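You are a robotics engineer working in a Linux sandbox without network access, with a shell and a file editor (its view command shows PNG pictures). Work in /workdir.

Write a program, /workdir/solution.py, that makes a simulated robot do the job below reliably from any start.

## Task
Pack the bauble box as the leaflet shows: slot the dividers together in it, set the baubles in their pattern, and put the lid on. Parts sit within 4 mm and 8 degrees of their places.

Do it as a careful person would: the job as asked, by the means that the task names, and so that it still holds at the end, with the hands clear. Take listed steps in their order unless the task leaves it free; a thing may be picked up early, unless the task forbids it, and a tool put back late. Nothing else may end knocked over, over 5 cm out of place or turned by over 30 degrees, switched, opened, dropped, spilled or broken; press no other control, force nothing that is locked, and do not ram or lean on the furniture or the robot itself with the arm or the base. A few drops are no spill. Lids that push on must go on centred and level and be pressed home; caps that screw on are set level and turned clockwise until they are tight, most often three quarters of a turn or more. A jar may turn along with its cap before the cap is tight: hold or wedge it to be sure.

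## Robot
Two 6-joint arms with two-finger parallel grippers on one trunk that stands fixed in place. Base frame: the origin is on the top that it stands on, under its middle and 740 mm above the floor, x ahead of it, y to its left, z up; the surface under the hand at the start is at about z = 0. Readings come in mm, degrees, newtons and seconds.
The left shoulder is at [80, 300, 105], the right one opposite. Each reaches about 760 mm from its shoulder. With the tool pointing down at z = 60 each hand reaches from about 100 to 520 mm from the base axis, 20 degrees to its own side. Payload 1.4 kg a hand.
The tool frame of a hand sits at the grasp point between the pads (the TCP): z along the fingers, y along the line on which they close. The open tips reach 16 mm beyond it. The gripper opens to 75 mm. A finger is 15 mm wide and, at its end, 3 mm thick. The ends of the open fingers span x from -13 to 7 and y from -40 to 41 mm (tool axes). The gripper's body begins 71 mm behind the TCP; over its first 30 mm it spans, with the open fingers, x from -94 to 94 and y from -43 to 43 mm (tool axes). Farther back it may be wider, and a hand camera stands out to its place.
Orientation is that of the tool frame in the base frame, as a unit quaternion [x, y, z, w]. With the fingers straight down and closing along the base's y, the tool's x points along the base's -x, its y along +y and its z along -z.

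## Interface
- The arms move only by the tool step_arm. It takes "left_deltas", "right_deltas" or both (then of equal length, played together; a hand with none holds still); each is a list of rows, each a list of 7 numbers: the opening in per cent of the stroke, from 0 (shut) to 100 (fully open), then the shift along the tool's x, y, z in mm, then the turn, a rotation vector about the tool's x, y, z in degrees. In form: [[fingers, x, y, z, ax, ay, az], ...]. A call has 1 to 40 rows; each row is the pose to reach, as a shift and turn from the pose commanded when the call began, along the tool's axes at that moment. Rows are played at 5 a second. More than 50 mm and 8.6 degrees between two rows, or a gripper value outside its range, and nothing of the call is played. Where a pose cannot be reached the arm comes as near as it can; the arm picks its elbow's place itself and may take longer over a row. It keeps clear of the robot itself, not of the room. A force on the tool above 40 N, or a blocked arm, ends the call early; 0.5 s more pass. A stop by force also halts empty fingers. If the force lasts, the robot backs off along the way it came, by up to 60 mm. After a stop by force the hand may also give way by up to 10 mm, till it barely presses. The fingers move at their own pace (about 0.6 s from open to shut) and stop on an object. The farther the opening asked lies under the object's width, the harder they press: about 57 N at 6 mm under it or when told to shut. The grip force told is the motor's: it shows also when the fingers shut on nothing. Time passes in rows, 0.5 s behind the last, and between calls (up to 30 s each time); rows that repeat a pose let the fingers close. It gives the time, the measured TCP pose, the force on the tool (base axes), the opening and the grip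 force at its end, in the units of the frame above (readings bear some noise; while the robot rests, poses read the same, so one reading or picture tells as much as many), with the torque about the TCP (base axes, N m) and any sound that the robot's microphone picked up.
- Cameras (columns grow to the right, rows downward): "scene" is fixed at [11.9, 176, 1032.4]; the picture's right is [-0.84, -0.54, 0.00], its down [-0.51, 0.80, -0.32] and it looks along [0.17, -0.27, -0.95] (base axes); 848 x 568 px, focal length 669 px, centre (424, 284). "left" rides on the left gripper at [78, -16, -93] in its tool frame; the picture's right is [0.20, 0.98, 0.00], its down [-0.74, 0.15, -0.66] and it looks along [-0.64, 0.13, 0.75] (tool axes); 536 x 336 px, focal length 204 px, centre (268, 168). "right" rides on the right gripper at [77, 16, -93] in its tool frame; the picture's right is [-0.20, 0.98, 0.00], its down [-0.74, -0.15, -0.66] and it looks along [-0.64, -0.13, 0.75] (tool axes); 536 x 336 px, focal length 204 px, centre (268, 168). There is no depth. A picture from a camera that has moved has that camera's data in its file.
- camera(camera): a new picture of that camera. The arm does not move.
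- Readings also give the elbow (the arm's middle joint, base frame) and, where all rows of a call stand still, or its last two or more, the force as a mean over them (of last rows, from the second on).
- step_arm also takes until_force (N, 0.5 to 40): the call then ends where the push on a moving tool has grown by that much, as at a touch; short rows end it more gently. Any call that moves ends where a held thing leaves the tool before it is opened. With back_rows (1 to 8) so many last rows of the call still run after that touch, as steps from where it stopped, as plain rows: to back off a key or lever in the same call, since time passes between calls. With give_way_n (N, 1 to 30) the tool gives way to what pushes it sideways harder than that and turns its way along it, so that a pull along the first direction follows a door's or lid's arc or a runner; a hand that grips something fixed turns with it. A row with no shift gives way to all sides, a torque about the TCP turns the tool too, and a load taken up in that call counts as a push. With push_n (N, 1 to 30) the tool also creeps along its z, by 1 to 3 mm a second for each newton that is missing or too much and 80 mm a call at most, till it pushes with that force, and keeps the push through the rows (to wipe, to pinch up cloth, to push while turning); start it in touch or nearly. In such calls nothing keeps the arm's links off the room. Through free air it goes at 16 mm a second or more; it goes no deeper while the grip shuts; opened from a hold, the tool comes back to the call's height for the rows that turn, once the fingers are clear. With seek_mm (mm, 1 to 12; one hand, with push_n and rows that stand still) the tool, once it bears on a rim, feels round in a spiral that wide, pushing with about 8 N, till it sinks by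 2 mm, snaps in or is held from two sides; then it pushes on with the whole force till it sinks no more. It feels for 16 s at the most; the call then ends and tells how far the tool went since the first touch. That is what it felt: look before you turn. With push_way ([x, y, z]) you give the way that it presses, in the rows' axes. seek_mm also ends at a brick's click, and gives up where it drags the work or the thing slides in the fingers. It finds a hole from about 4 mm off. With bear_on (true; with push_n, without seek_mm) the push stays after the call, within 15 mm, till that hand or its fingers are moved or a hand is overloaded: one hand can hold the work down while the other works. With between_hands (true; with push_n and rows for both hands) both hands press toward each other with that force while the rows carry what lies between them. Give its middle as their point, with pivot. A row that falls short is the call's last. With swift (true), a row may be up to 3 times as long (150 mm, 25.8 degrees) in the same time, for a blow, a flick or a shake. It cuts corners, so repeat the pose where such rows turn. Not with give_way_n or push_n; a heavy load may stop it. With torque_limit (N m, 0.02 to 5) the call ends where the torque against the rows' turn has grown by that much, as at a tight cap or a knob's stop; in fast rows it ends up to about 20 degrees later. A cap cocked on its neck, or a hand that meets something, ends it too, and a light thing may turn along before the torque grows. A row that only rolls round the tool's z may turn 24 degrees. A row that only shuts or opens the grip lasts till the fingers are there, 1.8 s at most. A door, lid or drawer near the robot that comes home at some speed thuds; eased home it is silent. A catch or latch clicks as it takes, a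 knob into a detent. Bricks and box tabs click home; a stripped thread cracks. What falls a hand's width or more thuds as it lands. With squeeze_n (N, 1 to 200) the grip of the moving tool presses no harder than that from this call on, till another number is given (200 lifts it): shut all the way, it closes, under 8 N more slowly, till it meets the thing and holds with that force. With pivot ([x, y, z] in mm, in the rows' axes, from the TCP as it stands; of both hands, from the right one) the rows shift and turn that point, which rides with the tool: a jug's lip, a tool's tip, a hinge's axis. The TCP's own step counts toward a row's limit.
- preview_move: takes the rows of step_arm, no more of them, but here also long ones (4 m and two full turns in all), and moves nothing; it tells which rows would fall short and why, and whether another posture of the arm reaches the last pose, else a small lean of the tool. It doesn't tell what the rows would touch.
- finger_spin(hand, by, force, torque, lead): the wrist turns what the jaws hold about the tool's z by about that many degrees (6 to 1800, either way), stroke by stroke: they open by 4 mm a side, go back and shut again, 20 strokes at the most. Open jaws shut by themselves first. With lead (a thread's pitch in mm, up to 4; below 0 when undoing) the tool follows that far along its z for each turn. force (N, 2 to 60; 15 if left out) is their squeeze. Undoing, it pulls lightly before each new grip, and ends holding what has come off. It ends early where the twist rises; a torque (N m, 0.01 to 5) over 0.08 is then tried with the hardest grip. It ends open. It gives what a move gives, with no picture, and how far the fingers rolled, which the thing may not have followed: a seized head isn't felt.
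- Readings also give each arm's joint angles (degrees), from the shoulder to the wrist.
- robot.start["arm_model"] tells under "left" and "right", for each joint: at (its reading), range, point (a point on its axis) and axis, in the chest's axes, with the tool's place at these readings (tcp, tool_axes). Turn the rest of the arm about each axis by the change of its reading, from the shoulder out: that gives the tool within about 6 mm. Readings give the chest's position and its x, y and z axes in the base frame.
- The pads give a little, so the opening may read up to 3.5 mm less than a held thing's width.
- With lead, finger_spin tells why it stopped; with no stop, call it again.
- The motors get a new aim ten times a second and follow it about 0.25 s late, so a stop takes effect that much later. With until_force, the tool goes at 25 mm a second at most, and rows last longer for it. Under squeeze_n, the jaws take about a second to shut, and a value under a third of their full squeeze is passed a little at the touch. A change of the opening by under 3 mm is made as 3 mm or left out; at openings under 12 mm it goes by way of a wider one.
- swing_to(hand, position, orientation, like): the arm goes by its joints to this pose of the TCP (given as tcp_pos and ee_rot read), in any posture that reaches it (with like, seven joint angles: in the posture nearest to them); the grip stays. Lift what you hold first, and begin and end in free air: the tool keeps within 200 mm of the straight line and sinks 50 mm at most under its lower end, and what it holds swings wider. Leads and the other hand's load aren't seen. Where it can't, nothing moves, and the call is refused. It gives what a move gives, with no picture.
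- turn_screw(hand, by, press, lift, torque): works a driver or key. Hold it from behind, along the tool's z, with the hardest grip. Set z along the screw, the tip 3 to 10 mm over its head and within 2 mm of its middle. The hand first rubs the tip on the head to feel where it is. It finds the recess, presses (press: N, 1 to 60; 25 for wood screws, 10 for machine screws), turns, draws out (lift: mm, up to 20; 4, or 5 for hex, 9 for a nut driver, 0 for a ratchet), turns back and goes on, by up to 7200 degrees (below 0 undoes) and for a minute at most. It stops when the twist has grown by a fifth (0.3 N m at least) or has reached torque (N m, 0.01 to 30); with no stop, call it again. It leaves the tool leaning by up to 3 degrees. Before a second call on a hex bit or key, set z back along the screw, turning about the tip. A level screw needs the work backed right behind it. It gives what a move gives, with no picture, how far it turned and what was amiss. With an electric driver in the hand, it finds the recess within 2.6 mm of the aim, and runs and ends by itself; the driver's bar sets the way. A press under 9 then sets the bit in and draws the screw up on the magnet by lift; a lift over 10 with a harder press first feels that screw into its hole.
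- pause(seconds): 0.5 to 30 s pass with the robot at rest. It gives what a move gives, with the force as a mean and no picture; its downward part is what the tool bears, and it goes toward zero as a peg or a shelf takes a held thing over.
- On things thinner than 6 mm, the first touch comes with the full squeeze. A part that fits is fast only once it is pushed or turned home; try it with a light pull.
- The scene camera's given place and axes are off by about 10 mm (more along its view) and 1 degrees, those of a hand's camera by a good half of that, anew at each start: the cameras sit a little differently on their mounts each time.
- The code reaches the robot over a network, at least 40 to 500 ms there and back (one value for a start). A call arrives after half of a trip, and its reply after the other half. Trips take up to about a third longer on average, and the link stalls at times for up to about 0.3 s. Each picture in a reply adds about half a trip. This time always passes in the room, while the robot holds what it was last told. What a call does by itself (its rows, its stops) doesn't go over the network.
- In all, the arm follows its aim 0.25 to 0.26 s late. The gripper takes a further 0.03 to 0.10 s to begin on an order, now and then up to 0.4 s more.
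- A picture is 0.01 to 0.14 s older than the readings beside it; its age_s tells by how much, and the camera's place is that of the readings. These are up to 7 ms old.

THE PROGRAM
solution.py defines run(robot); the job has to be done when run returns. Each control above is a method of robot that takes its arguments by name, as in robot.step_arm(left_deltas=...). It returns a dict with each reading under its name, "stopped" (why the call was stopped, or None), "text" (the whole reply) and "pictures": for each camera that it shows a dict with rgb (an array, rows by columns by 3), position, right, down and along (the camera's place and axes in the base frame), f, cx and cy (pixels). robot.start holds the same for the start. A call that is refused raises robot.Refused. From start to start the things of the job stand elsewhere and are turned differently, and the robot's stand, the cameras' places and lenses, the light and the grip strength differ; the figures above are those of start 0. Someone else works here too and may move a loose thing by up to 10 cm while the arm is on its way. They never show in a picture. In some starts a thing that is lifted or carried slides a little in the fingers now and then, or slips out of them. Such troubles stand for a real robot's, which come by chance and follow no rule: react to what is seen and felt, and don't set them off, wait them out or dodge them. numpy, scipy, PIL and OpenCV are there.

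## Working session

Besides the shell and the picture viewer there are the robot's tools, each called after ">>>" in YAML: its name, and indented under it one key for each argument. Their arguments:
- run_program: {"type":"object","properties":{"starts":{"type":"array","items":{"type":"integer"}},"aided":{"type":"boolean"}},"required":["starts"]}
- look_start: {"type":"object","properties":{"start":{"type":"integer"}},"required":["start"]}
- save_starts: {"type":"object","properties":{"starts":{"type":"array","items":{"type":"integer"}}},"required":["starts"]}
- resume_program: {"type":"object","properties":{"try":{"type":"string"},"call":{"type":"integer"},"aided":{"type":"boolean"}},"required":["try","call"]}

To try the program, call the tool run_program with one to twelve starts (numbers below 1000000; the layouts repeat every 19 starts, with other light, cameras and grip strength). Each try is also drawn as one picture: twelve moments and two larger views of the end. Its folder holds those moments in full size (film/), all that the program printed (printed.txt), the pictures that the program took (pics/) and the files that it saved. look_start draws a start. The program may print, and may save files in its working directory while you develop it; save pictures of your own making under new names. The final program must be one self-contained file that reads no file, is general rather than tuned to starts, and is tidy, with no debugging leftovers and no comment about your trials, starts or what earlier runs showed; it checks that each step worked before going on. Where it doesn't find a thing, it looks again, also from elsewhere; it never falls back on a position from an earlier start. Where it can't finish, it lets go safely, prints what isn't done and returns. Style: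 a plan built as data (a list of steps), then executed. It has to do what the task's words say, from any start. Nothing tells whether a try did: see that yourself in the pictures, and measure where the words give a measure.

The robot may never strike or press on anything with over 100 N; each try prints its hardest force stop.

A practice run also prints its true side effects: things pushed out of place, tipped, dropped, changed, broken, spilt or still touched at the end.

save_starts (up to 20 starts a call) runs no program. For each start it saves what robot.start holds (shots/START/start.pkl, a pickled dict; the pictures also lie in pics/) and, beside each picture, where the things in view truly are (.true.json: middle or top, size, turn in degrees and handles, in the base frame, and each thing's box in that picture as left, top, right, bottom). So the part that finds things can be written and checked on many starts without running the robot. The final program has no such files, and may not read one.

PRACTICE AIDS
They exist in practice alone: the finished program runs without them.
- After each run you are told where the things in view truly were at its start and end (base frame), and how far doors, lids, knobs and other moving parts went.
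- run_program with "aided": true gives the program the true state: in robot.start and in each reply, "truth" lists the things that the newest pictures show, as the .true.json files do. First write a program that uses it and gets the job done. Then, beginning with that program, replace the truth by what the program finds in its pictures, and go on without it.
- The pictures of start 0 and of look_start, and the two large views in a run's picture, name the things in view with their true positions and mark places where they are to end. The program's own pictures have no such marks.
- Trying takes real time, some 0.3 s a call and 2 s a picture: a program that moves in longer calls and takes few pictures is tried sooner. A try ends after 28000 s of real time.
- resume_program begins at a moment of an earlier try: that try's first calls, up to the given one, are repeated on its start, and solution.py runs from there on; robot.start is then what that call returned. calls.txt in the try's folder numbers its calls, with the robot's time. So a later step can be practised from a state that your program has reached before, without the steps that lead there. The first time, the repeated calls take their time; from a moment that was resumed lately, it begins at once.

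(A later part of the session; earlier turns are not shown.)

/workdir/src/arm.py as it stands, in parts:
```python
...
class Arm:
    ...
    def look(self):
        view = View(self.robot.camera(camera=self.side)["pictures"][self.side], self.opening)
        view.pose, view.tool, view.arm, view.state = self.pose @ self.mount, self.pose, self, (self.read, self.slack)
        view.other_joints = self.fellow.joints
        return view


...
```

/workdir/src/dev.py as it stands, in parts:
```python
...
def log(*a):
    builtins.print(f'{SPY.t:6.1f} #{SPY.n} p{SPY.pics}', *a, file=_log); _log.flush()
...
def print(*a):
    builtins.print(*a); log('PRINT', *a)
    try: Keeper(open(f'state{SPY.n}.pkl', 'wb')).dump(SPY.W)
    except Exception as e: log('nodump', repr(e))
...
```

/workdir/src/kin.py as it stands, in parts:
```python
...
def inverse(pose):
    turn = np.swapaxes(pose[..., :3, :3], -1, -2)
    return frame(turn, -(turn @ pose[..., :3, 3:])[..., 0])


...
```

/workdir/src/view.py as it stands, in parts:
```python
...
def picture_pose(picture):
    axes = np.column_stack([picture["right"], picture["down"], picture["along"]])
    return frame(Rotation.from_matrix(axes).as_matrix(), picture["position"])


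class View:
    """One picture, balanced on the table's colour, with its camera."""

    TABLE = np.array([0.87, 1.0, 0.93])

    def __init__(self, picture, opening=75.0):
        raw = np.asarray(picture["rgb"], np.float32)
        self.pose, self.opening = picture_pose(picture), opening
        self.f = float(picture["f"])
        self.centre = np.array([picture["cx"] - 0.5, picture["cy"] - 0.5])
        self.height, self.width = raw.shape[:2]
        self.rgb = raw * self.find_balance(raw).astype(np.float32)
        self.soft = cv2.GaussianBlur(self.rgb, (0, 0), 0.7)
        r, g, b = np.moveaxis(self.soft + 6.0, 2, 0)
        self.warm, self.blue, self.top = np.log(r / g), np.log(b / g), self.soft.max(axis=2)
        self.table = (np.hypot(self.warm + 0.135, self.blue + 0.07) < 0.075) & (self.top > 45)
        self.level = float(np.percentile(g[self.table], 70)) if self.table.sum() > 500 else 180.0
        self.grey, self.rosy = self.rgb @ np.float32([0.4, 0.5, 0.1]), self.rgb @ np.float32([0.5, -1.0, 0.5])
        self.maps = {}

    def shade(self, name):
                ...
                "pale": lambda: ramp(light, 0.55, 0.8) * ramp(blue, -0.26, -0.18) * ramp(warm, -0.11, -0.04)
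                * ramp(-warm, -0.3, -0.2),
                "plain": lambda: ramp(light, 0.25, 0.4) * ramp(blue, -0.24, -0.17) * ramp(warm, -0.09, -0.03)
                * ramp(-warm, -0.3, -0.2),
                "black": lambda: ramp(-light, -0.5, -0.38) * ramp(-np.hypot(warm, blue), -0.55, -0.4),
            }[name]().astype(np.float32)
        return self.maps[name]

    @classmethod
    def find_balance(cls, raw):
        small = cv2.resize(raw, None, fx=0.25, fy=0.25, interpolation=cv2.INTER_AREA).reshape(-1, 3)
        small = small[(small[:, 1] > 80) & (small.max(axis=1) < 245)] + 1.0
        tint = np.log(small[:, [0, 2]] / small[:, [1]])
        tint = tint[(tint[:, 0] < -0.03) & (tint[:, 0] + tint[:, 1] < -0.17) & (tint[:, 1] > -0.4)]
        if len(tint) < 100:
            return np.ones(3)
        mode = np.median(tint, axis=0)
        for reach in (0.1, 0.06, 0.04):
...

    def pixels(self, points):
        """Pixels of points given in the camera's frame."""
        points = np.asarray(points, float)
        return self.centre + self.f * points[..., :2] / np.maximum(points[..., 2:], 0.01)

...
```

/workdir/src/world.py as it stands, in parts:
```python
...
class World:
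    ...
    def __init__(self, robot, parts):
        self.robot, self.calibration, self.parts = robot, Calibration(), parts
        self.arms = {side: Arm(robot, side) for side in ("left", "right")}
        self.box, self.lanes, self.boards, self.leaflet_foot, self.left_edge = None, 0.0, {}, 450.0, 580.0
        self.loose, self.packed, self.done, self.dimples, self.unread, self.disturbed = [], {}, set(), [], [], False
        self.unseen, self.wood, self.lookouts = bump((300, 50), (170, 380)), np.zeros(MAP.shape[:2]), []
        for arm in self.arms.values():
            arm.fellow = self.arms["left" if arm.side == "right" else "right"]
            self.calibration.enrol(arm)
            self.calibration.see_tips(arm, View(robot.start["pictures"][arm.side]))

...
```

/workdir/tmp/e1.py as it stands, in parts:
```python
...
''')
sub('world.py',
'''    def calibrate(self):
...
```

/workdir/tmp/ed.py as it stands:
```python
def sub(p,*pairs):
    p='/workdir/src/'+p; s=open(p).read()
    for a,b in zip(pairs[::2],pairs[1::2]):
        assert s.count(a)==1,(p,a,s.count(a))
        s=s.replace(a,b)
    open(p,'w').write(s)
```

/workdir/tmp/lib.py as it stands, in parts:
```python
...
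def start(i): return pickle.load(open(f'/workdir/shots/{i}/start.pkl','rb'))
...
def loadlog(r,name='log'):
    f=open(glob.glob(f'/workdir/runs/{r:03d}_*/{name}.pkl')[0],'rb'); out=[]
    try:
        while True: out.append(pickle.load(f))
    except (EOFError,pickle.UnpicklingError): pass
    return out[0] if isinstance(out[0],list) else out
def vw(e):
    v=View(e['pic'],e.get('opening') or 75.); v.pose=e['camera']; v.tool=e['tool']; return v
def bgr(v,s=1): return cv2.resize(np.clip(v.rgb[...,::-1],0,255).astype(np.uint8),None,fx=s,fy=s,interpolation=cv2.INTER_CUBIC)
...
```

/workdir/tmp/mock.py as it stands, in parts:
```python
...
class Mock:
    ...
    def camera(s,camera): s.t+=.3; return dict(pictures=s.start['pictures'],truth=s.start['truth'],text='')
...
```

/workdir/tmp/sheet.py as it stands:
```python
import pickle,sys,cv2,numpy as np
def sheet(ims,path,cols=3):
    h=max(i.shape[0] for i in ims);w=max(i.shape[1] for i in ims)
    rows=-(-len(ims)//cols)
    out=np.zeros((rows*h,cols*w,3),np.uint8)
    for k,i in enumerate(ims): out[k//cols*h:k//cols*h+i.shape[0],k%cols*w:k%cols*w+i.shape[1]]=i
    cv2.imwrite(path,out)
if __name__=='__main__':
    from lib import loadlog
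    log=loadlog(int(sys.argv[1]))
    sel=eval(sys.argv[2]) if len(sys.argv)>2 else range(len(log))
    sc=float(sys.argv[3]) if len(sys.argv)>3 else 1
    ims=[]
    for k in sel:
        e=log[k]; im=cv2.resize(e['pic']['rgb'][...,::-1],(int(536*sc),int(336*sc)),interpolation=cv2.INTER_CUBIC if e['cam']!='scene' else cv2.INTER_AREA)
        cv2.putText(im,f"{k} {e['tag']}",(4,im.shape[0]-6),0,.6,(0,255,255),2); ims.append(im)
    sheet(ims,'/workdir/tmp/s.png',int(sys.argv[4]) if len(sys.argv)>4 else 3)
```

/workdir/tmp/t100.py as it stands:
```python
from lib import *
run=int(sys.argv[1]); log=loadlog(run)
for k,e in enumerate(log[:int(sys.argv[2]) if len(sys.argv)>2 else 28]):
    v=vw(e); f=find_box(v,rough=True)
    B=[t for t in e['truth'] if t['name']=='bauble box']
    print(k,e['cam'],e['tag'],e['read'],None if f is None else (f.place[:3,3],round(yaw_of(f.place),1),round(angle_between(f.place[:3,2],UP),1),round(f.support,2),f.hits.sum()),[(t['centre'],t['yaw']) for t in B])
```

```bash
cd /workdir/tmp && grep -n "def __init__" -A22 ../src/arm.py | head -50 && python3 - <<'E'
from ed import sub
sub('view.py', '''class View:
    """One picture, balanced on the table's colour, with its camera."""

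    TABLE = np.array([0.87, 1.0, 0.93])

    def __init__(self, picture, opening=75.0):
        raw = np.asarray(picture["rgb"], np.float32)
        self.pose, self.opening = picture_pose(picture), opening
        self.f = float(picture["f"])
        self.centre = np.array([picture["cx"] - 0.5, picture["cy"] - 0.5])
        self.height, self.width = raw.shape[:2]
        self.rgb = raw * self.find_balance(raw).astype(np.float32)
''', '''class Balance:
    """Takes a camera's colour cast out of its pictures, by the table: the least red of the large areas in them."""

    TABLE = np.array([0.87, 1.0, 0.93])

    def __init__(self):
        self.tints = np.log(self.TABLE[None, ::2])

    def correct(self, raw):
        small = cv2.resize(raw, None, fx=0.25, fy=0.25, interpolation=cv2.INTER_AREA).reshape(-1, 3)
        small = small[(small[:, 1] > 80) & (small.max(axis=1) < 245)] + 1.0
        latest = np.log(small[:, ::2] / small[:, 1:2])
        self.tints = np.r_[self.tints, latest[::5]]
        mode = np.median(self.tints[self.tints[:, 0] <= np.percentile(self.tints[:, 0], 20)], axis=0)
        for tints, reach in itertools.product((self.tints, latest), (0.06, 0.04)):
            near = np.linalg.norm(tints - mode, axis=1) < reach
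            mode = tints[near].mean(axis=0) if near.sum() > 100 else mode
        rgb = raw * np.float32(self.TABLE / np.exp([mode[0], 0.0, mode[1]]))
        return np.where(raw > 252, rgb.max(axis=2, keepdims=True), rgb)


class View:
    """One picture, with its camera."""

    def __init__(self, picture, balance, opening):
        self.rgb = balance.correct(np.asarray(picture["rgb"], np.float32))
        self.pose, self.opening = picture_pose(picture), opening
        self.f = float(picture["f"])
        self.centre = np.array([picture["cx"] - 0.5, picture["cy"] - 0.5])
        self.height, self.width = self.rgb.shape[:2]
''')
s=open('/workdir/src/view.py').read()
a=s.index('    @classmethod\n    def find_balance'); b=s.index('    def pixels(self')
old=s[a:b]; open('/workdir/src/view.py','w').write(s[:a]+s[b:])
open('oldbal.py','w').write('import numpy as np,cv2\nclass Old:\n    TABLE = np.array([0.87, 1.0, 0.93])\n'+old+'    def correct(s,raw): return raw*s.find_balance(raw).astype(np.float32)\n')
sub('arm.py','''View(self.robot.camera(camera=self.side)["pictures"][self.side], self.opening)''','''View(self.robot.camera(camera=self.side)["pictures"][self.side], self.balance, self.opening)''')
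sub('world.py','''View(robot.start["pictures"][arm.side]))''','''View(robot.start["pictures"][arm.side], arm.balance, arm.opening))''')
E
grep -n "View\b" t44.py mock*.py 2>/dev/null | head
```

```text
19:    def __init__(self, robot, side):
20-        self.robot, self.side, self.motors = robot, side, Chain(side)
21-        self.friction, self.sag = np.array([0.25, 0.65, 0.6, 0.3, 0.4, 0.3]), np.zeros(6)
22-        self.slack, self.read, self.held, self.fellow, self.adrift = 0.0, None, None, None, False
23-        self.take(robot.start)
24-        self.aim, self.grip = self.motors.tool(self.read), min(self.opening, 75.0)
25-        self.given_mount = inverse(self.aim) @ picture_pose(robot.start["pictures"][side])
26-        self.correct(np.zeros(len(Errors.SPREAD)))
27-
28-    def errors_for(self, values):
29-        return Errors(values, self.motors, self.given_mount)
30-
31-    def correct(self, values):
32-        self.errors = self.errors_for(values)
33-        self.chain, self.mount = Chain(self.side, self.errors.stand), self.errors.mount
34-
35-    def take(self, reply):
36-        """Keeps the readings of a reply."""
37-        read = np.delete(reply[f"{self.side}_joint angles"], 2).astype(float)
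38-        finer = self.motors.solve(frame(self.motors.tool(read)[:3, :3], reply[f"{self.side}_tcp_pos"]))
39-        read = finer if np.abs(finer - read).max() < 0.3 else read
40-        if self.read is not None:
41-            self.slack = self.slack_after(self.slack, read[0] - self.read[0])
```

```bash
cd /workdir/tmp && python3 - <<'E'
from ed import sub
sub('arm.py','''        self.given_mount = inverse(self.aim) @ picture_pose(robot.start["pictures"][side])
''','''        self.given_mount, self.balance = inverse(self.aim) @ picture_pose(robot.start["pictures"][side]), Balance()
''')
s=open('lib.py').read()
s=s.replace("def vw(e):\n    v=View(e['pic'],e.get('opening') or 75.)","from oldbal import Old\ndef vw(e,bal=None):\n    v=View(e['pic'],bal or e.get('bal') or Old(),e.get('opening') or 75.)")
s=s.replace("    return out[0] if isinstance(out[0],list) else out\n","    out=out[0] if isinstance(out[0],list) else out\n    if name=='log':\n        B={c:Balance() for c in ('left','right','scene')}\n        for e in out: e['bal']=B[e['cam']]\n    return out\n")
open('lib.py','w').write(s)
E
cat > t104.py <<'E'
from lib import *
from multiprocessing import Pool
def tint(raw,rgb):
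    m=(raw.max(2)<250)&(raw.min(2)>20); g=np.median(rgb[m]/raw[m],axis=0); return np.log(Balance.TABLE/g)[[0,2]]
def f(d):
    run=int(d.split("/")[-1][:4]); out=[]
    if os.path.getsize(d+"/log.pkl")<1e5: return ''
    log=loadlog(run)
    for cam in ('left','right'):
        B=Balance(); B.correct(np.float32(cv2.imread(f'/workdir/shots/{(run%100)%19}/pics/000_{cam}.png')[...,::-1])) if 0 else 0
        R=[np.float32(e['pic']['rgb']) for e in log if e['cam']==cam]
        g=np.array([tint(r,B.correct(r)) for r in R]); o=np.array([tint(r,Old().correct(r)) for r in R])
        m=np.median(g,0); dev=np.linalg.norm(g-m,axis=1)
        out.append(f"{cam} {m} old-new {np.median(o-g,0).round(3)*100} dev90 {np.percentile(dev,90):.3f} max {dev.max():.3f}@{dev.argmax()}")
    return f'{run} '+' '.join(out)
with Pool(4) as p:
    for l in p.map(f,sorted(glob.glob('/workdir/runs/2[279][0-9][0-9]_l'))): print(l)
for s in range(1000,1100):
    for c in ('left','right'):
        r=np.float32(start(s)['pictures'][c]['rgb']); g=tint(r,Balance().correct(r))
        if np.linalg.norm(g-[-.125,-.095])>.07: print(s,c,g)
E
python3 t104.py; python3 t100.py 2968 | cut -c1-190 | sed 's/np.float64//g'
```

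```text
2219 left [-0.11 -0.1 ] old-new [-0. -0.] dev90 0.017 max 0.024@16 right [-0.11 -0.12] old-new [-0. -0.] dev90 0.012 max 0.020@33
2220 left [-0.13 -0.11] old-new [0. 0.] dev90 0.018 max 0.023@50 right [-0.1  -0.12] old-new [-0. -0.] dev90 0.010 max 0.018@11
2225 left [-0.09 -0.1 ] old-new [-0. -0.] dev90 0.009 max 0.014@87 right [-0.15 -0.06] old-new [-0. -0.] dev90 0.006 max 0.007@3
2227 left [-0.14 -0.1 ] old-new [0. 0.] dev90 0.011 max 0.023@19 right [-0.12 -0.08] old-new [-0. -0.] dev90 0.008 max 0.010@5
2229 left [-0.11 -0.12] old-new [-0. -0.] dev90 0.014 max 0.026@23 right [-0.1 -0.1] old-new [-0. -0.] dev90 0.010 max 0.012@27
2231 left [-0.12 -0.11] old-new [-0. -0.] dev90 0.012 max 0.019@27 right [-0.09 -0.13] old-new [-0. -0.] dev90 0.009 max 0.015@25
2232 left [-0.11 -0.09] old-new [-0. -0.] dev90 0.015 max 0.021@26 right [-0.13 -0.08] old-new [-0. -0.] dev90 0.007 max 0.008@4

2234 left [-0.13 -0.09] old-new [-0. -0.] dev90 0.013 max 0.023@13 right [-0.13 -0.09] old-new [-0. -0.] dev90 0.011 max 0.021@14
2235 left [-0.16 -0.06] old-new [-0. -0.] dev90 0.012 max 0.018@23 right [-0.16 -0.07] old-new [-0. -0.] dev90 0.008 max 0.010@2
2236 left [-0.17 -0.09] old-new [0. 0.] dev90 0.015 max 0.025@12 right [-0.12 -0.11] old-new [-0.  0.] dev90 0.010 max 0.014@4
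2237 left [-0.11 -0.09] old-new [-0.1 -0.1] dev90 0.016 max 0.028@26 right [-0.14 -0.06] old-new [-0. -0.] dev90 0.008 max 0.011@2
2738 left [-0.12 -0.1 ] old-new [-0. -0.] dev90 0.014 max 0.018@12 right [-0.07 -0.12] old-new [-0.1 -0.1] dev90 0.011 max 0.021@40
2739 left [-0.13 -0.09] old-new [-0. -0.] dev90 0.009 max 0.056@26 right [-0.15 -0.1 ] old-new [0. 0.] dev90 0.004 max 0.006@19
2740 left [-0.13 -0.07] old-new [-0.1 -0.1] dev90 0.012 max 0.021@12 right [-0.12 -0.1 ] old-new [-0. -0.] dev90 0.008 max 0.009@2
2741 left [-0.1  -0.13] old-new [-0. -0.] dev90 0.010 max 0.017@10 right [-0.13 -0.11] old-new [0. 0.] dev90 0.010 max 0.017@18
2742 left [-0.12 -0.09] old-new [-0. -0.] dev90 0.012 max 0.018@83 right [-0.12 -0.09] old-new [-0. -0.] dev90 0.007 max 0.007@2
2743 left [-0.13 -0.09] old-new [-0. -0.] dev90 0.011 max 0.019@13 right [-0.14 -0.1 ] old-new [0. 0.] dev90 0.011 max 0.017@18
2744 left [-0.16 -0.06] old-new [-0. -0.] dev90 0.013 max 0.018@13 right [-0.14 -0.08] old-new [-0. -0.] dev90 0.008 max 0.015@3
2745 left [-0.12 -0.1 ] old-new [-0. -0.] dev90 0.009 max 0.017@18 right [-0.11 -0.13] old-new [0. 0.] dev90 0.008 max 0.017@8
2746 left [-0.13 -0.1 ] old-new [-0. -0.] dev90 0.016 max 0.029@20 right [-0.14 -0.09] old-new [-0. -0.] dev90 0.011 max 0.018@8
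2747 left [-0.1  -0.08] old-new [-0.1 -0.2] dev90 0.014 max 0.025@55 right [-0.17 -0.06] old-new [-0.  0.] dev90 0.011 max 0.016@11
2748 left [-0.14 -0.07] old-new [-0. -0.] dev90 0.013 max 0.023@19 right [-0.15 -0.06] old-new [-0. -0.] dev90 0.009 max 0.010@17
2749 left [-0.16 -0.07] old-new [-0. -0.] dev90 0.009 max 0.024@21 right [-0.17 -0.05] old-new [-0. -0.] dev90 0.009 max 0.014@20
2950 left [-0.11 -0.09] old-new [-0.1 -0.1] dev90 0.010 max 0.016@4 right [-0.1  -0.09] old-new [-0.1 -0.1] dev90 0.008 max 0.015@23
2951 left [-0.18 -0.05] old-new [-0.  0.] dev90 0.014 max 0.020@34 right [-0.1 -0.1] old-new [-0. -0.] dev90 0.017 max 0.018@11
2952 left [-0.12 -0.1 ] old-new [-0. -0.] dev90 0.012 max 0.021@27 right [-0.13 -0.1 ] old-new [0. 0.] dev90 0.004 max 0.004@0
2953 left [-0.13 -0.1 ] old-new [-0. -0.] dev90 0.011 max 0.020@16 right [-0.13 -0.11] old-new [-0.  0.] dev90 0.010 max 0.012@26
2954 left [-0.13 -0.1 ] old-new [-0. -0.] dev90 0.011 max 0.016@23 right [-0.13 -0.1 ] old-new [-0. -0.] dev90 0.009 max 0.011@15
2955 left [-0.08 -0.12] old-new [-0. -0.] dev90 0.010 max 0.042@56 right [-0.12 -0.08] old-new [-0. -0.] dev90 0.008 max 0.012@22
2956 left [-0.12 -0.09] old-new [-0.  -0.1] dev90 0.018 max 0.025@28 right [-0.09 -0.08] old-new [-0.2 -0.6] dev90 0.009 max 0.012@3
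2961 left [-0.12 -0.1 ] old-new [-0. -0.] dev90 0.012 max 0.016@78 right [-0.11 -0.12] old-new [-0. -0.] dev90 0.005 max 0.007@3
2963 left [-0.12 -0.09] old-new [-0. -0.] dev90 0.013 max 0.017@26 right [-0.13 -0.06] old-new [-0. -0.] dev90 0.008 max 0.012@3
2964 left [-0.13 -0.12] old-new [0. 0.] dev90 0.011 max 0.025@28 right [-0.11 -0.1 ] old-new [-0. -0.] dev90 0.009 max 0.011@1
2968 left [-0.07 -0.11] old-new [-0.2 -0.3] dev90 0.004 max 0.004@3 right [ 0.09 -0.2 ] old-new [-23.  13.] dev90 0.005 max 0.006@36
2973 left [-0.15 -0.07] old-new [-0.  0.] dev90 0.010 max 0.015@44 right [-0.14 -0.08] old-new [-0. -0.] dev90 0.008 max 0.011@17
1006 right [-0.16 -0.03]
1022 right [-0.15 -0.02]
1025 right [-0.17 -0.02]
1044 right [-0.19 -0.01]
1054 right [-0.2  -0.03]
1055 left [-0.21 -0.07]
1065 left [-0.08 -0.15]
1072 right [-0.19 -0.04]
1074 right [-0.17 -0.03]
1077 right [-0.16 -0.01]
1082 right [ 0.04 -0.16]
1086 left [-0.23 -0.05]
0 left survey/calibrate [ 33.79 -29.37  96.05  83.31  84.75  -7.72] (array([269.79,  31.54,   2.18]), (76.2), (0.8), (0.92), np.int64(185)) [([261.0, 35.0, 27.0
1 left survey/calibrate [27.29 12.41 92.07 79.93 69.8  74.79] (array([262.83,  37.51,  -7.37]), (75.9), (1.1), (0.99), np.int64(288)) [([261.0, 35.0, 27.0], 75.
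2 left survey/calibrate [ 34.52 -29.35 111.78  73.16  75.01 103.82] (array([257.31,  37.94,  -2.18]), (73.7), (0.2), (0.98), np.int64(251)) [([261.0, 35.0, 27.0
3 left survey/calibrate [ 78.6    6.45  95.1   75.56 110.1  -92.2 ] (array([260.55,  34.68,  -0.34]), (73.7), (0.8), (1.0), np.int64(300)) [([261.0, 35.0, 27.0]
4 right survey/calibrate [ 52.56 -18.39  87.82  82.07  84.43  38.46] (array([273.18,  60.47,   8.92]), (75.9), (3.4), (0.99), np.int64(178)) [([261.0, 35.0, 27.
5 right survey/calibrate [  66.45    1.3    68.77   84.82  102.48 -106.64] (array([260.45,  71.46,   1.54]), (75.9), (3.6), (1.0), np.int64(173)) [([261.0, 35.0
6 right survey/calibrate [  76.3   -10.88   98.15   68.66  104.34 -102.1 ] (array([252.72,  69.64,   2.68]), (75.8), (3.5), (1.0), np.int64(244)) [([261.0, 35.0
7 right survey/calibrate [ 44.3   23.08  50.87  80.15  63.   -79.3 ] (array([273.01,  56.06,   1.83]), (75.7), (4.1), (1.0), np.int64(206)) [([261.0, 35.0, 27.0
8 right survey/calibrate [36.12 21.33 70.33 84.42 67.4  35.83] (array([266.5 ,  48.94,  -0.17]), (75.9), (3.7), (1.0), np.int64(290)) [([261.0, 35.0, 27.0], 75.
9 right survey/calibrate [ 60.77 -40.38 103.94  85.53 107.18  -8.93] (array([262.57,  63.54,  18.1 ]), (76.0), (5.8), (0.81), np.int64(95)) [([261.0, 35.0, 27.0
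10 right survey/calibrate [ 34.5  -10.36  96.14  71.37  61.54 -83.79] (array([272.29,  51.25,   8.62]), (75.7), (4.2), (0.99), np.int64(192)) [([261.0, 35.0, 27
11 right survey/calibrate [ 82.99  18.05  77.45  78.29 109.6  -98.11] (array([257.27,  36.51,  -4.26]), (74.5), (0.3), (1.0), np.int64(317)) [([261.0, 35.0, 27.
12 right survey/calibrate [111.6  -28.05 108.71  73.41 128.94  26.41] (array([251.38,  34.09,  -4.77]), (74.7), (1.3), (0.99), np.int64(157)) [([261.0, 35.0, 27
13 right survey/calibrate [ 41.86 -10.77 124.37  39.28  74.33 101.45] (array([258.79,  36.53,   0.88]), (74.9), (0.9), (0.99), np.int64(318)) [([261.0, 35.0, 27
14 right survey/calibrate [ 37.55   3.43  71.48  76.07  78.03 109.25] (array([259.78,  40.97,   0.98]), (74.9), (0.9), (1.0), np.int64(237)) [([261.0, 35.0, 27.
15 right survey/calibrate [ 45.24 -17.68  98.42  71.35  76.02 104.44] (array([258.54,  40.3 ,   2.33]), (75.0), (0.9), (1.0), np.int64(230)) [([261.0, 35.0, 27.
16 right survey/calibrate [ 46.02 -16.48  88.87  79.61  76.11 105.12] (array([258.85,  41.37,   2.49]), (74.8), (1.0), (1.0), np.int64(206)) [([261.0, 35.0, 27.
17 right survey/calibrate [  69.82    1.07   70.53   81.18  104.46 -105.17] (array([258.86,  39.62,  -1.11]), (74.8), (0.5), (0.99), np.int64(179)) [([261.0, 35
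18 right survey/calibrate [ 79.83  -9.45  98.24  64.82 106.31 -99.97] (array([257.67,  37.39,  -1.89]), (74.6), (0.2), (1.0), np.int64(253)) [([261.0, 35.0, 27.
19 right survey/calibrate [ 45.9   20.38  54.04  75.78  64.2  -79.2 ] (array([259.48,  37.98,  -0.47]), (74.8), (0.2), (1.0), np.int64(195)) [([261.0, 35.0, 27.
20 right survey/calibrate [37.83 19.18 72.86 80.05 68.1  36.54] (array([258.89,  37.43,  -0.36]), (74.6), (0.7), (1.0), np.int64(304)) [([261.0, 35.0, 27.0], 75
21 right survey/calibrate [ 36.27 -35.49  97.79  84.4   88.78  -4.03] (array([259.74,  37.98,   3.27]), (75.0), (0.4), (0.99), np.int64(157)) [([261.0, 35.0, 27
22 right survey/calibrate [65.86  3.06 72.31 82.63 98.52 23.86] (array([257.13,  37.76,  -1.78]), (74.6), (0.6), (1.0), np.int64(224)) [([261.0, 35.0, 27.0], 75
23 right survey/calibrate [ 83.91 -31.91 104.46  70.65 103.91  55.61] (array([253.15,  37.85,   0.45]), (75.0), (1.0), (0.98), np.int64(149)) [([261.0, 35.0, 27
24 right survey/calibrate [ 72.63  -1.57  86.13  77.02 106.88 111.53] (array([253.94,  40.31,  -2.19]), (75.1), (0.8), (1.0), np.int64(244)) [([261.0, 35.0, 27.
25 right survey/calibrate [ 37.47   3.15  71.99  75.26  78.08 108.67] (array([259.46,  41.06,   1.38]), (75.1), (0.9), (1.0), np.int64(241)) [([261.0, 35.0, 27.
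26 right survey/calibrate [39.35 11.03 78.07 83.39 70.21 99.45] (array([259.23,  39.75,  -0.07]), (74.5), (0.9), (1.0), np.int64(275)) [([261.0, 35.0, 27.0], 75
27 right survey/calibrate [ 43.72  -6.68  80.89  77.38  77.41 107.52] (array([258.87,  40.73,   1.85]), (74.9), (0.7), (1.0), np.int64(218)) [([261.0, 35.0, 27.
```

```bash
cd /workdir; grep -E "PRINT|!|STEP.*EXC|sits False|roll_back" runs/029_start{5[0-6],6[134],73}/dev.txt | cut -c1-200; sed -n 1,40p runs/029_start51/dev.txt | cut -c1-200
```

```text
runs/029_start50/dev.txt: 865.1 #477 p111 PRINT The box is packed.
runs/029_start51/dev.txt:  19.1 #10 p3    ! None left hand out of reach, approached as far as the arm can: row 10 (row 10: joint 4 at its end (1 is at the shoulder); short by 30.0 mm and 6.0 degrees)
runs/029_start51/dev.txt:  19.1 #10 p3 PRINT the left arm stopped: out of reach
runs/029_start51/dev.txt: 427.7 #203 p56 STEP silver bauble in the middle EXC
runs/029_start51/dev.txt: 427.7 #203 p56 PRINT silver bauble in the middle: no silver bauble is to be found
runs/029_start51/dev.txt: 905.7 #494 p130 PRINT The box is packed.
runs/029_start52/dev.txt: 570.6 #409 p92 PRINT The box is packed.
runs/029_start53/dev.txt: 651.0 #443 p96 STEP red bauble in the third corner EXC
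runs/029_start53/dev.txt: 651.0 #443 p96 PRINT red bauble in the third corner: no hand can take the red bauble to its place
runs/029_start53/dev.txt: 881.5 #600 p136 PRINT The box is packed.
runs/029_start54/dev.txt: 710.6 #411 p97 PRINT The box is packed.
runs/029_start55/dev.txt: 362.8 #220 p54 STEP gold bauble at the third side EXC
runs/029_start55/dev.txt: 362.8 #220 p54 PRINT gold bauble at the third side: the gold bauble doesn't lie as it did
runs/029_start55/dev.txt: 903.8 #570 p136 PRINT The box is packed.
runs/029_start56/dev.txt: 698.8 #451 p112 PRINT The box is packed.
runs/029_start61/dev.txt: 672.7 #441 p103 PRINT The box is packed.
runs/029_start63/dev.txt: 724.4 #441 p105 PRINT The box is packed.
runs/029_start64/dev.txt: 712.7 #463 p105 PRINT The box is packed.
runs/029_start73/dev.txt: 581.4 #399 p94 PRINT The box is packed.
  19.1 #10 p3    ! None left hand out of reach, approached as far as the arm can: row 10 (row 10: joint 4 at its end (1 is at the shoulder); short by 30.0 mm and 6.0 degrees)
  19.1 #10 p3 leaflet 450.0 left edge 580.0
  19.1 #10 p3 PRINT the left arm stopped: out of reach
  74.4 #35 p13     box [339.  232.9   0.1] yaw 110.5 tilt 0.0 lanes 0.0 ([341.0, 234.0, 27.0], 111.0)
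  74.4 #35 p13     box not seen
 120.3 #45 p16     box not seen
 128.0 #48 p17     box not seen
 136.2 #51 p18     box not seen
 147.7 #55 p19     box not seen
 147.7 #55 p19 known the red divider [477.6 473.1   6. ] | est-true [0.6 0.1 0. ] tilt 0/0 dyaw 1.5
 147.7 #55 p19 known the green divider [468.2 -57.6   6. ] | est-true [-0.8  0.4  0. ] tilt 0/0 dyaw -0.4
 147.7 #55 p19 known the green divider [420.2 -58.5   6. ] | est-true [-0.8  0.5  0. ] tilt 0/0 dyaw -0.3
 147.7 #55 p19 known the red divider [429.5 472.4   6. ] | est-true [0.5 2.4 0. ] tilt 0/0 dyaw 1.4
 147.7 #55 p19 known the pink lid [271.2 556.7  12. ] | est-true [ 1.   0.8 -0.1] tilt 7/7 dyaw 0.1
 147.7 #55 p19 known the gold bauble [300.7   3.4  29.9] | est-true [ 0.7 -0.6 -0.1] tilt 0/0
 147.7 #55 p19 known the gold bauble [239.  -61.2  30. ] | est-true [ 0.  -0.2 -0. ] tilt 0/0
 147.7 #55 p19 known the red bauble [301.2 -60.5  29.9] | est-true [ 0.2 -0.5 -0.1] tilt 0/0
 147.7 #55 p19 known the red bauble [362.6   4.4  29.9] | est-true [ 0.6 -0.6 -0.1] tilt 0/0
 147.7 #55 p19 known the red bauble [ 300.9 -123.6   30. ] | est-true [-0.1  0.4 -0. ] tilt 0/0
 147.7 #55 p19 known the red bauble [363.2 -59.7  29.9] | est-true [ 0.2 -0.7 -0.1] tilt 0/0
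 147.7 #55 p19 known the gold bauble [161.7 -29.1  18.1] | est-true [-0.3 -0.1  0.1] tilt 0/0
 147.7 #55 p19 known the gold bauble [ 363.2 -122.8   29.9] | est-true [ 0.2  0.2 -0.1] tilt 0/0
 147.7 #55 p19 leaflet 515.3640596480348 left edge 748.0
 152.4 #57 p20     refit True [431.5 468.1   6. ] | est-true [ 2.5 -1.9  0. ] tilt 0/0 dyaw 0.6 
 152.4 #57 p20   inspect the red divider True [431.5 468.1   6. ] | est-true [ 2.5 -1.9  0. ] tilt 0/0 dyaw 0.6
 157.3 #59 p21     refit False [431.5 468.1   6. ] | est-true [ 2.5 -1.9  0. ] tilt 0/0 dyaw 0.6 
 161.6 #61 p21      down [-0.8  0.1  0.4]
 163.1 #63 p22     held open 1.6 [-8.5 -0.  40.7] | est-true [ 0.9 -2.   0. ] tilt 0/0 dyaw -0.4 fit [ 1.  -1.2 -0.2  2.   0.7  1. ]
 165.9 #64 p22   pick None left the red divider cost 3 rel 5 open 1.6 [-26.3  32.4  67.2  79.3  95.6  67.7]
 171.4 #66 p23     held open 1.6 [-8.5 -0.  40.7] | est-true [-1.3  0.8  1.7] tilt 0/1 dyaw 0.0 fit [ 0.7 -1.6 -0.1  2.3  0.5  1. ]
 171.4 #66 p23   over True [ 13.4  10.1  98.2  69.8  85.9 -55.5]
 180.0 #71 p23       line slide_home z 43 miss [-0.5  0.1  5.2] [-0.  -0.1 -0.1] F [1.1, 1.1, 6.2]
 183.0 #73 p23       press [357.2 252.9  48.1] after [357.4 253.1  49. ]
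 183.0 #73 p23   slide_home True
 183.0 #74 p24     held open 1.4 [-8.5 -0.  40.7] | est-true [-1.3 -0.3  3.3] tilt 0/2 dyaw -0.1 fit None
 183.0 #74 p24     stays True
 189.1 #78 p25   sits True [362.3 241.6   2.1] SLOT| est-true [-0.1  0.4  0. ] tilt 0/0 dyaw 0.0
 189.1 #78 p25 STEP red divider in the first guides None
 192.2 #80 p26     refit True [478.9 470.4   6. ] | est-true [ 1.9 -2.6  0. ] tilt 0/0 dyaw 0.8 
 192.2 #80 p26   inspect the red divider True [478.9 470.4   6. ] | est-true [ 1.9 -2.6  0. ] tilt 0/0 dyaw 0.8
```

```bash
cd /workdir && cat src/arm.py
```

```text
# Moving an arm.


class Failure(Exception):
    """A step didn't work out; it may be tried again."""


class Arm:
    """One arm, moved in true joint angles: the calibration and the joints' friction are allowed for."""

    JOINT_PACE = np.array([7.0, 7.0, 8.0, 8.0, 8.0, 8.0])
    STIFFNESS = np.array([80.0, 80.0, 80.0, 40.0, 20.0, 20.0])
    IN_THE_OPEN = np.array([20.0, -12.0, 98.0, 72.0, 90.0])
    GUARDED = np.array([[41, 13, -145, 31], [-40, 0, -119, 56], [-9, -32, -85, 22], [-19, 22, -98, 36]], float)
    BOWS = sorted(itertools.product((-10, 0, 6, 12, 20, 30, 42), (-40, -26, -14, 0, 5, 14, 26)), key=np.linalg.norm)

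    def __init__(self, robot, side):
        self.robot, self.side, self.motors = robot, side, Chain(side)
        self.friction, self.sag = np.array([0.25, 0.65, 0.6, 0.3, 0.4, 0.3]), np.zeros(6)
        self.slack, self.read, self.held, self.fellow, self.adrift = 0.0, None, None, None, False
        self.take(robot.start)
        self.aim, self.grip = self.motors.tool(self.read), min(self.opening, 75.0)
        self.given_mount, self.balance = inverse(self.aim) @ picture_pose(robot.start["pictures"][side]), Balance()
        self.correct(np.zeros(len(Errors.SPREAD)))

    def errors_for(self, values):
        return Errors(values, self.motors, self.given_mount)

    def correct(self, values):
        self.errors = self.errors_for(values)
        self.chain, self.mount = Chain(self.side, self.errors.stand), self.errors.mount

    def take(self, reply):
        """Keeps the readings of a reply."""
        read = np.delete(reply[f"{self.side}_joint angles"], 2).astype(float)
        finer = self.motors.solve(frame(self.motors.tool(read)[:3, :3], reply[f"{self.side}_tcp_pos"]))
        read = finer if np.abs(finer - read).max() < 0.3 else read
        if self.read is not None:
            self.slack = self.slack_after(self.slack, read[0] - self.read[0])
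        self.read, self.opening, self.stopped = read, float(reply[f"{self.side}_opening"]), reply.get("stopped")
        if f"{self.side} hand out of reach" in reply.get("text", ""):
            self.stopped = self.stopped or "out of reach"

    @staticmethod
    def slack_after(slack, turn):
        return float(np.clip(slack - turn / Errors.PLAY, -1.0, 1.0))

    def read_for(self, q, slack=0.0):
        """The readings at true joint angles."""
        return q - self.errors.offsets(q - self.errors.offsets(q), slack)

    @property
    def joints(self):
        return self.read + self.errors.offsets(self.read, self.slack)

    @property
    def pose(self):
        return self.chain.tool(self.joints)

    def margin(self, q):
        """How far true joint angles keep from the ends of their ranges."""
        read = self.read_for(q)
        return np.minimum(read - Chain.LOW, Chain.HIGH - read).min(axis=-1)

    def above(self, pose, height):
        """A tool pose raised by a height, and leant out a little if the arm is at the end of its range there.

        Near the arm's foot, fingers that point back are drawn out and straightened on the way.
        """
        near = np.linalg.norm((pose[..., :3, 3] - self.chain.base)[..., :2], axis=-1) < 150.0
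        out = height * near * np.maximum(pose[..., 2, 0], 0.0) / np.maximum(-pose[..., 2, 2], 0.5)
        shift = np.multiply.outer(height, UP) - out[..., None] * unit(pose[..., :3, 2] * [1, 1, 0])
        pose = frame(pose[..., :3, :3] @ ry(-0.3 * out), pose[..., :3, 3] + shift)
        read, pivot = self.read_for(self.chain.solve(pose)), 30.0 * UP
        lean = np.clip(np.maximum(read[..., 3] - 85.0, (36.0 - read[..., 2]) / 4), 0.0, 0.09 * height)
        plane = rz(self.chain.sign * read[..., 0])
        turn = plane @ ry(-lean) @ np.swapaxes(plane, -1, -2) @ pose[..., :3, :3]
        return frame(turn, apply(pose, pivot) - turn @ pivot)

    def balls(self, opening, loaded=True):
        hand = hand_balls(opening, self.motors.sign)
        return np.vstack([hand, self.held.balls()]) if self.held and loaded else hand

    def clearance(self, q, solids, opening=None, loaded=True):
        """Least gap of hand, load and forearm to the solids and to the arm's own upper part."""
        tool = self.chain.tool(q)
        built = self.motors.solve(tool)
        _, elbow, hinge, _ = self.motors.links(built)
        balls = self.balls(self.opening if opening is None else opening, loaded)
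        hand = (solids.gaps(apply(tool, balls[:, :3])) - balls[:, 3]).min(axis=-1)
        forearm = solids.gaps(np.stack([hinge, (hinge + elbow) / 2, elbow], axis=-2)) - [70.0, 45.0, 45.0]
        own = self.motors.from_upper_arm(built, balls, 0.0) - 30.0
        guarded = self.motors.from_upper_arm(self.read_for(q), self.GUARDED * [1, self.motors.sign, 1, 1], 75.0)
        return np.min([hand, forearm.min(axis=-1), own, guarded], axis=0)

    def solids(self, q, berth=45.0):
        """The arm's links and its hand, with a berth around them."""
        shoulder, elbow, hinge, tool = self.chain.links(q)
        joints = [shoulder, elbow, hinge, apply(tool, [-44, 0, -110])]
        return ([rod(a, b, 48.0 + berth) for a, b in zip(joints, joints[1:])]
                + [(tool @ frame(None, [3, 0, -60]), (90, 60, 65), 10.0 + berth)])

    def swing(self, q):
        """Goes to joint angles by the robot's own means, which also fixes the commanded pose."""
        read = self.read_for(q)
        aim = self.motors.tool(read)
        self.take(self.robot.swing_to(hand=self.side, position=aim[:3, 3].tolist(), like=np.insert(read, 2, 0).tolist(),
                                      orientation=Rotation.from_matrix(aim[:3, :3]).as_quat().tolist()))
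        self.aim, self.adrift = self.motors.tool(self.read) if self.stopped else aim, bool(self.stopped)

    def send(self, aims, **options):
        """Plays motor angles, a row each; false if the robot stopped."""
        poses, last = [], self.motors.solve(self.aim)
        for aim in aims:
            for count in itertools.count(1):
                part = self.motors.tool(np.linspace(last, aim, count + 1))
                if (strides(part) < [8.5, 49.0]).all():
                    break
            poses, last = poses + list(part[1:]), aim
        while poses:
            steps = np.array([offset_from(self.aim, pose) for pose in poses[:40]])
            count = int(np.argmax(np.r_[np.linalg.norm(steps[:, :3], axis=1) > 165.0, True]))
            rows = np.c_[np.full(count, self.grip / 0.75), steps[:count, 3:], steps[:count, :3]]
            self.take(self.robot.step_arm(**{f"{self.side}_deltas": rows.tolist()}, **options))
            if self.stopped:
                self.aim, self.adrift = self.motors.tool(self.read), True
                return False
            self.aim, poses = poses[count - 1], poses[count:]
        return True

    def follow(self, path, free=True, **options):
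        """Follows true joint angles, a row each. In free air it learns how far the joints trail."""
        aims, last, slack, way = [], self.joints, self.slack, np.zeros(6)
        start = last
        for q in path:
            way, slack = np.clip(way + (q - last) / 0.12, -1, 1), self.slack_after(slack, q[0] - last[0])
            aims.append(self.read_for(q, slack) + self.sag + self.friction * way)
            last = q
        done = self.send(aims, **options)
        if done and free:
            short = np.clip(last - self.joints, -0.5, 0.5) * (np.abs(last - start) > 1.0) * (np.abs(way) == 1.0)
            self.friction = np.clip(self.friction + 0.12 * short * way, 0.1, 1.6)
            self.sag = np.clip(self.sag + 0.12 * short, -1.0, 1.0)
        return done

    def line(self, *poses, pace=12.0, free=True, **options):
        """Moves the tool in straight lines through the poses, at about so many mm a row."""
        path, last = [], self.pose
        for number, pose in enumerate(poses, 1):
            turn, shift = rotvec(last[:3, :3].T @ pose[:3, :3]), pose[:3, 3] - last[:3, 3]
            count = int(np.ceil(max(np.linalg.norm(shift), 2.5 * np.linalg.norm(turn), 0.1) / pace))
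            for share in shares(count, number == len(poses)):
                path.append(self.chain.solve(frame(last[:3, :3] @ rot(turn * share), last[:3, 3] + shift * share)))
            last = pose
        if self.margin(np.array(path)).min() < -1.0:
            raise Failure("a straight move is out of reach")
        return self.follow(path, free, **options)

    def settle(self, pose, across=0.9, height=1.3, tries=3):
        """Corrects the tool's place until it is near enough to the pose."""
        for _ in range(tries):
            miss = pose[:3, 3] - self.pose[:3, 3]
            if np.hypot(miss[0], miss[1]) < across and abs(miss[2]) < height:
                return True
            self.follow([self.chain.solve(pose)], False)
        return False

    def bowed(self, start, goal, solids, room=18.0):
        """A way between joint angles, bowed up, back or out as far as the solids ask for, and the room it spares."""
        share = np.linspace(0, 1, 25)[:, None]
        near = np.minimum(self.clearance(np.array([start, goal]), solids), room)
        wanted = np.minimum(np.minimum(near[0] + 150 * share, near[1] + 150 * (1 - share)), room)[:, 0] - 2.0
        bow = np.sin(np.pi / 2 * np.clip(np.minimum(share, 1 - share) / 0.3, 0, 1))
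        best = None
        for lift, back in self.BOWS:
            path = start + (goal - start) * (share ** 2 * (3 - 2 * share) if lift or back else share)
            path = path + bow * [0, -lift, back, 0, 0, 0]
            path[1:-1] += np.clip(self.read_for(path[1:-1]), Chain.LOW + 1, Chain.HIGH - 1) - self.read_for(path[1:-1])
            spare = (self.clearance(path, solids) - wanted).min()
            if best is None or spare > best[0]:
                best = spare, path
            if spare >= 0:
                break
        return best

    def route(self, goal, solids):
        """A way through the joints to the goal: direct, or else by way of a posture in the open."""
        spare, path = self.bowed(self.joints, goal, solids)
        if spare < -4.0:
            middle = np.r_[self.IN_THE_OPEN, (self.joints[5] + goal[5]) / 2]
            spares, legs = zip(self.bowed(self.joints, middle, solids), self.bowed(middle, goal, solids))
            if min(spares) > spare:
                spare, path = min(spares), np.vstack(legs)
        if spare < -12.0:
            raise Failure("no clear way for the arm")
        return path

    def go(self, goal, solids, **options):
        """Moves through free air to a tool pose or to joint angles."""
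        path = self.route(self.chain.solve(goal) if goal.ndim == 2 else goal, solids)
        cost = np.c_[strides(self.chain.tool(path)) / [7.8, 42.0], np.abs(np.diff(path, axis=0)) / self.JOINT_PACE]
        run = np.r_[0.0, np.cumsum(cost.max(axis=1) + 1e-6)]
        stops = run[-1] * shares(int(np.ceil(run[-1])), True)
        if not self.follow(np.column_stack([np.interp(stops, run, joint) for joint in path.T]), **options):
            raise Failure(f"the {self.side} arm stopped: {self.stopped}")
        if self.adrift or np.abs(path[-1] - self.joints).max() > 5.0:
            self.swing(path[-1])

    def set_grip(self, opening, **options):
        """Opens or shuts the fingers while the arm keeps its place, and waits till they rest."""
        self.grip, here = opening, self.read + self.sag
        for _ in range(4):
            before = self.opening
            self.send([here], **options)
            if min(abs(self.opening - before), abs(self.opening - opening) - 1.0) < 0.8:
                break

    def yielding(self, force):
        """How far the motors' aims must lie beyond the joints for the tool to push with a force."""
        places = self.chain.tool(self.joints + np.vstack([np.zeros(6), 0.01 * np.eye(6)]))[:, :3, 3]
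        return np.degrees(np.degrees((places[1:] - places[0]) / 10.0) @ force / self.STIFFNESS)

    def press(self, force, rows=2):
        """Pushes down with about so many newtons, and eases off again."""
        here, beyond = self.read + self.sag, self.yielding(-force * UP)
        done = self.send([here + share * beyond for share in [0.25, 0.5, 0.75] + [1.0] * rows])
        lowest = self.pose
        self.send([self.read + self.sag + share * beyond for share in (0.5 * done, 0.0)])
        return lowest

    def look(self):
        view = View(self.robot.camera(camera=self.side)["pictures"][self.side], self.balance, self.opening)
        view.pose, view.tool, view.arm, view.state = self.pose @ self.mount, self.pose, self, (self.read, self.slack)
        view.other_joints = self.fellow.joints
        return view


def strides(poses):
    """The turn and the shift from each pose to the next."""
    return np.linalg.norm(np.reshape([offset_from(a, b) for a, b in zip(poses, poses[1:])], (-1, 2, 3)), axis=2)


def shares(count, ease):
    """Parts of a way for so many rows; eased, one more row slows down at the end."""
    if not ease:
        return np.arange(1, count + 1) / count
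    return np.r_[np.arange(1, count) / count, 1.0 - 0.25 / count, 1.0]
```

```bash
cd /workdir/tmp && python3 - <<'E'
from lib import *
M=loadlog(2951,'moves')
for n,name,tag,kw,r in M[:10]:
    print(n,name,tag,r['t'],r['left_joint angles'],r['left_tcp_pos'], r['text'].split('\n')[0][:150] if n==10 else '')
n,name,tag,kw,r=[m for m in M if m[0]==10][0]
prev=[m for m in M if m[0]<10][-1][4]
print(np.array(kw['left_deltas']).round(1))
E
grep -n "silver\|#20[0-9] \|#19[0-9] \|#18[0-9] " ../runs/029_start51/dev.txt | cut -c1-200 | head -50
```

```text
1 swing_to survey/calibrate 1.0 [0.5, 25.4, 0.0, 76.6, 79.1, 89.5, 0.7] [396.7, 295.0, 112.0] 
2 swing_to survey/calibrate 2.0 [0.5, 25.4, 0.0, 76.6, 79.1, 89.5, 0.7] [396.7, 295.0, 112.0] 
3 step_arm survey/calibrate 4.4 [0.5, 25.4, 0.0, 76.6, 79.1, 89.5, 0.7] [396.7, 295.0, 112.0] 
4 step_arm survey/calibrate 7.0 [36.2, -26.6, 0.0, 93.7, 84.9, 84.6, 38.0] [184.4, 156.7, 265.9] 
6 step_arm survey/calibrate 11.1 [49.5, 0.5, 0.0, 72.5, 81.3, 77.2, 109.6] [229.0, -16.9, 300.0] 
8 step_arm survey/calibrate 14.8 [68.3, -11.4, 0.0, 91.2, 81.4, 120.0, 93.7] [204.9, 58.0, 240.2] 
10 step_arm survey/calibrate 19.1 [79.1, -32.9, 0.0, 59.7, 84.4, 124.4, 81.1] [145.4, 163.1, 480.7] t: 19.1
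11 swing_to survey/calibrate 20.1 [77.7, -33.0, 0.0, 59.8, 84.3, 123.3, 80.3] [146.1, 163.8, 480.2] 
12 swing_to survey/calibrate 21.1 [77.8, -33.0, 0.0, 59.8, 84.3, 123.4, 80.3] [146.0, 163.8, 480.3] 
13 step_arm survey/calibrate 23.5 [64.7, -39.1, 0.0, 106.7, 80.7, 107.4, 63.1] [143.3, 152.8, 240.2] 
[[ 100.    -9.3  -14.2  -17.5    3.8    0.6   -2.5]
 [ 100.   -19.5  -26.9  -36.1    7.6    1.3   -4.9]
 [ 100.   -37.9  -42.6  -69.3   14.     1.9   -8.4]
 [ 100.   -58.6  -52.5 -103.7   20.3    2.2  -11.9]
 [ 100.   -79.6  -56.3 -139.2   26.7    2.4  -15. ]
 [ 100.  -100.4  -53.6 -174.7   32.9    2.6  -17.7]
 [ 100.  -120.   -43.4 -209.6   39.2    2.7  -19.5]
 [ 100.  -130.7  -17.1 -234.3   44.2    2.3  -17.1]
 [ 100.  -125.8   18.3 -237.1   46.5    1.4   -9.9]
 [ 100.  -122.2   53.9 -242.9   49.9   -0.1   -3.2]
 [ 100.  -101.8   59.  -211.5   45.3    0.8    2.7]
 [ 100.   -80.9   59.5 -176.1   39.2    2.4    7.2]
 [ 100.   -69.3   58.4 -156.1   35.5    3.4    9.4]
 [ 100.   -57.9   59.1 -136.3   31.8    4.5   11.7]
 [ 100.   -37.9   68.  -101.6   25.3    6.3   15.3]
 [ 100.   -18.7   81.4  -68.5   18.6    8.2   18.8]
 [ 100.    -5.1   94.4  -45.    13.5    9.7   21.2]
 [ 100.    -0.7   99.3  -37.5   11.8   10.1   22. ]]
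92: 357.4 #180 p48     box not seen
93: 364.0 #182 p49     box not seen
94: 381.0 #187 p51     box not seen
95: 403.3 #195 p54     box not seen
96: 427.7 #203 p56     box not seen
97: 427.7 #203 p56 STEP silver bauble in the middle EXC
98: 427.7 #203 p56 PRINT silver bauble in the middle: no silver bauble is to be found
99: 433.0 #204 p56   recover None
100: 442.0 #208 p58     box not seen
104: 495.5 #232 p68   inspect the silver bauble True [171.9 -94.6  18.3] | est-true [-0.1 -0.6  0.3] tilt 0/0
108: 519.3 #243 p70   pick None left the silver bauble cost 0 rel 15 open 7.8 [74.2 26.5 72.2 66.8 90.3  3.8]
113: 535.7 #255 p72 STEP silver bauble in the middle None
```

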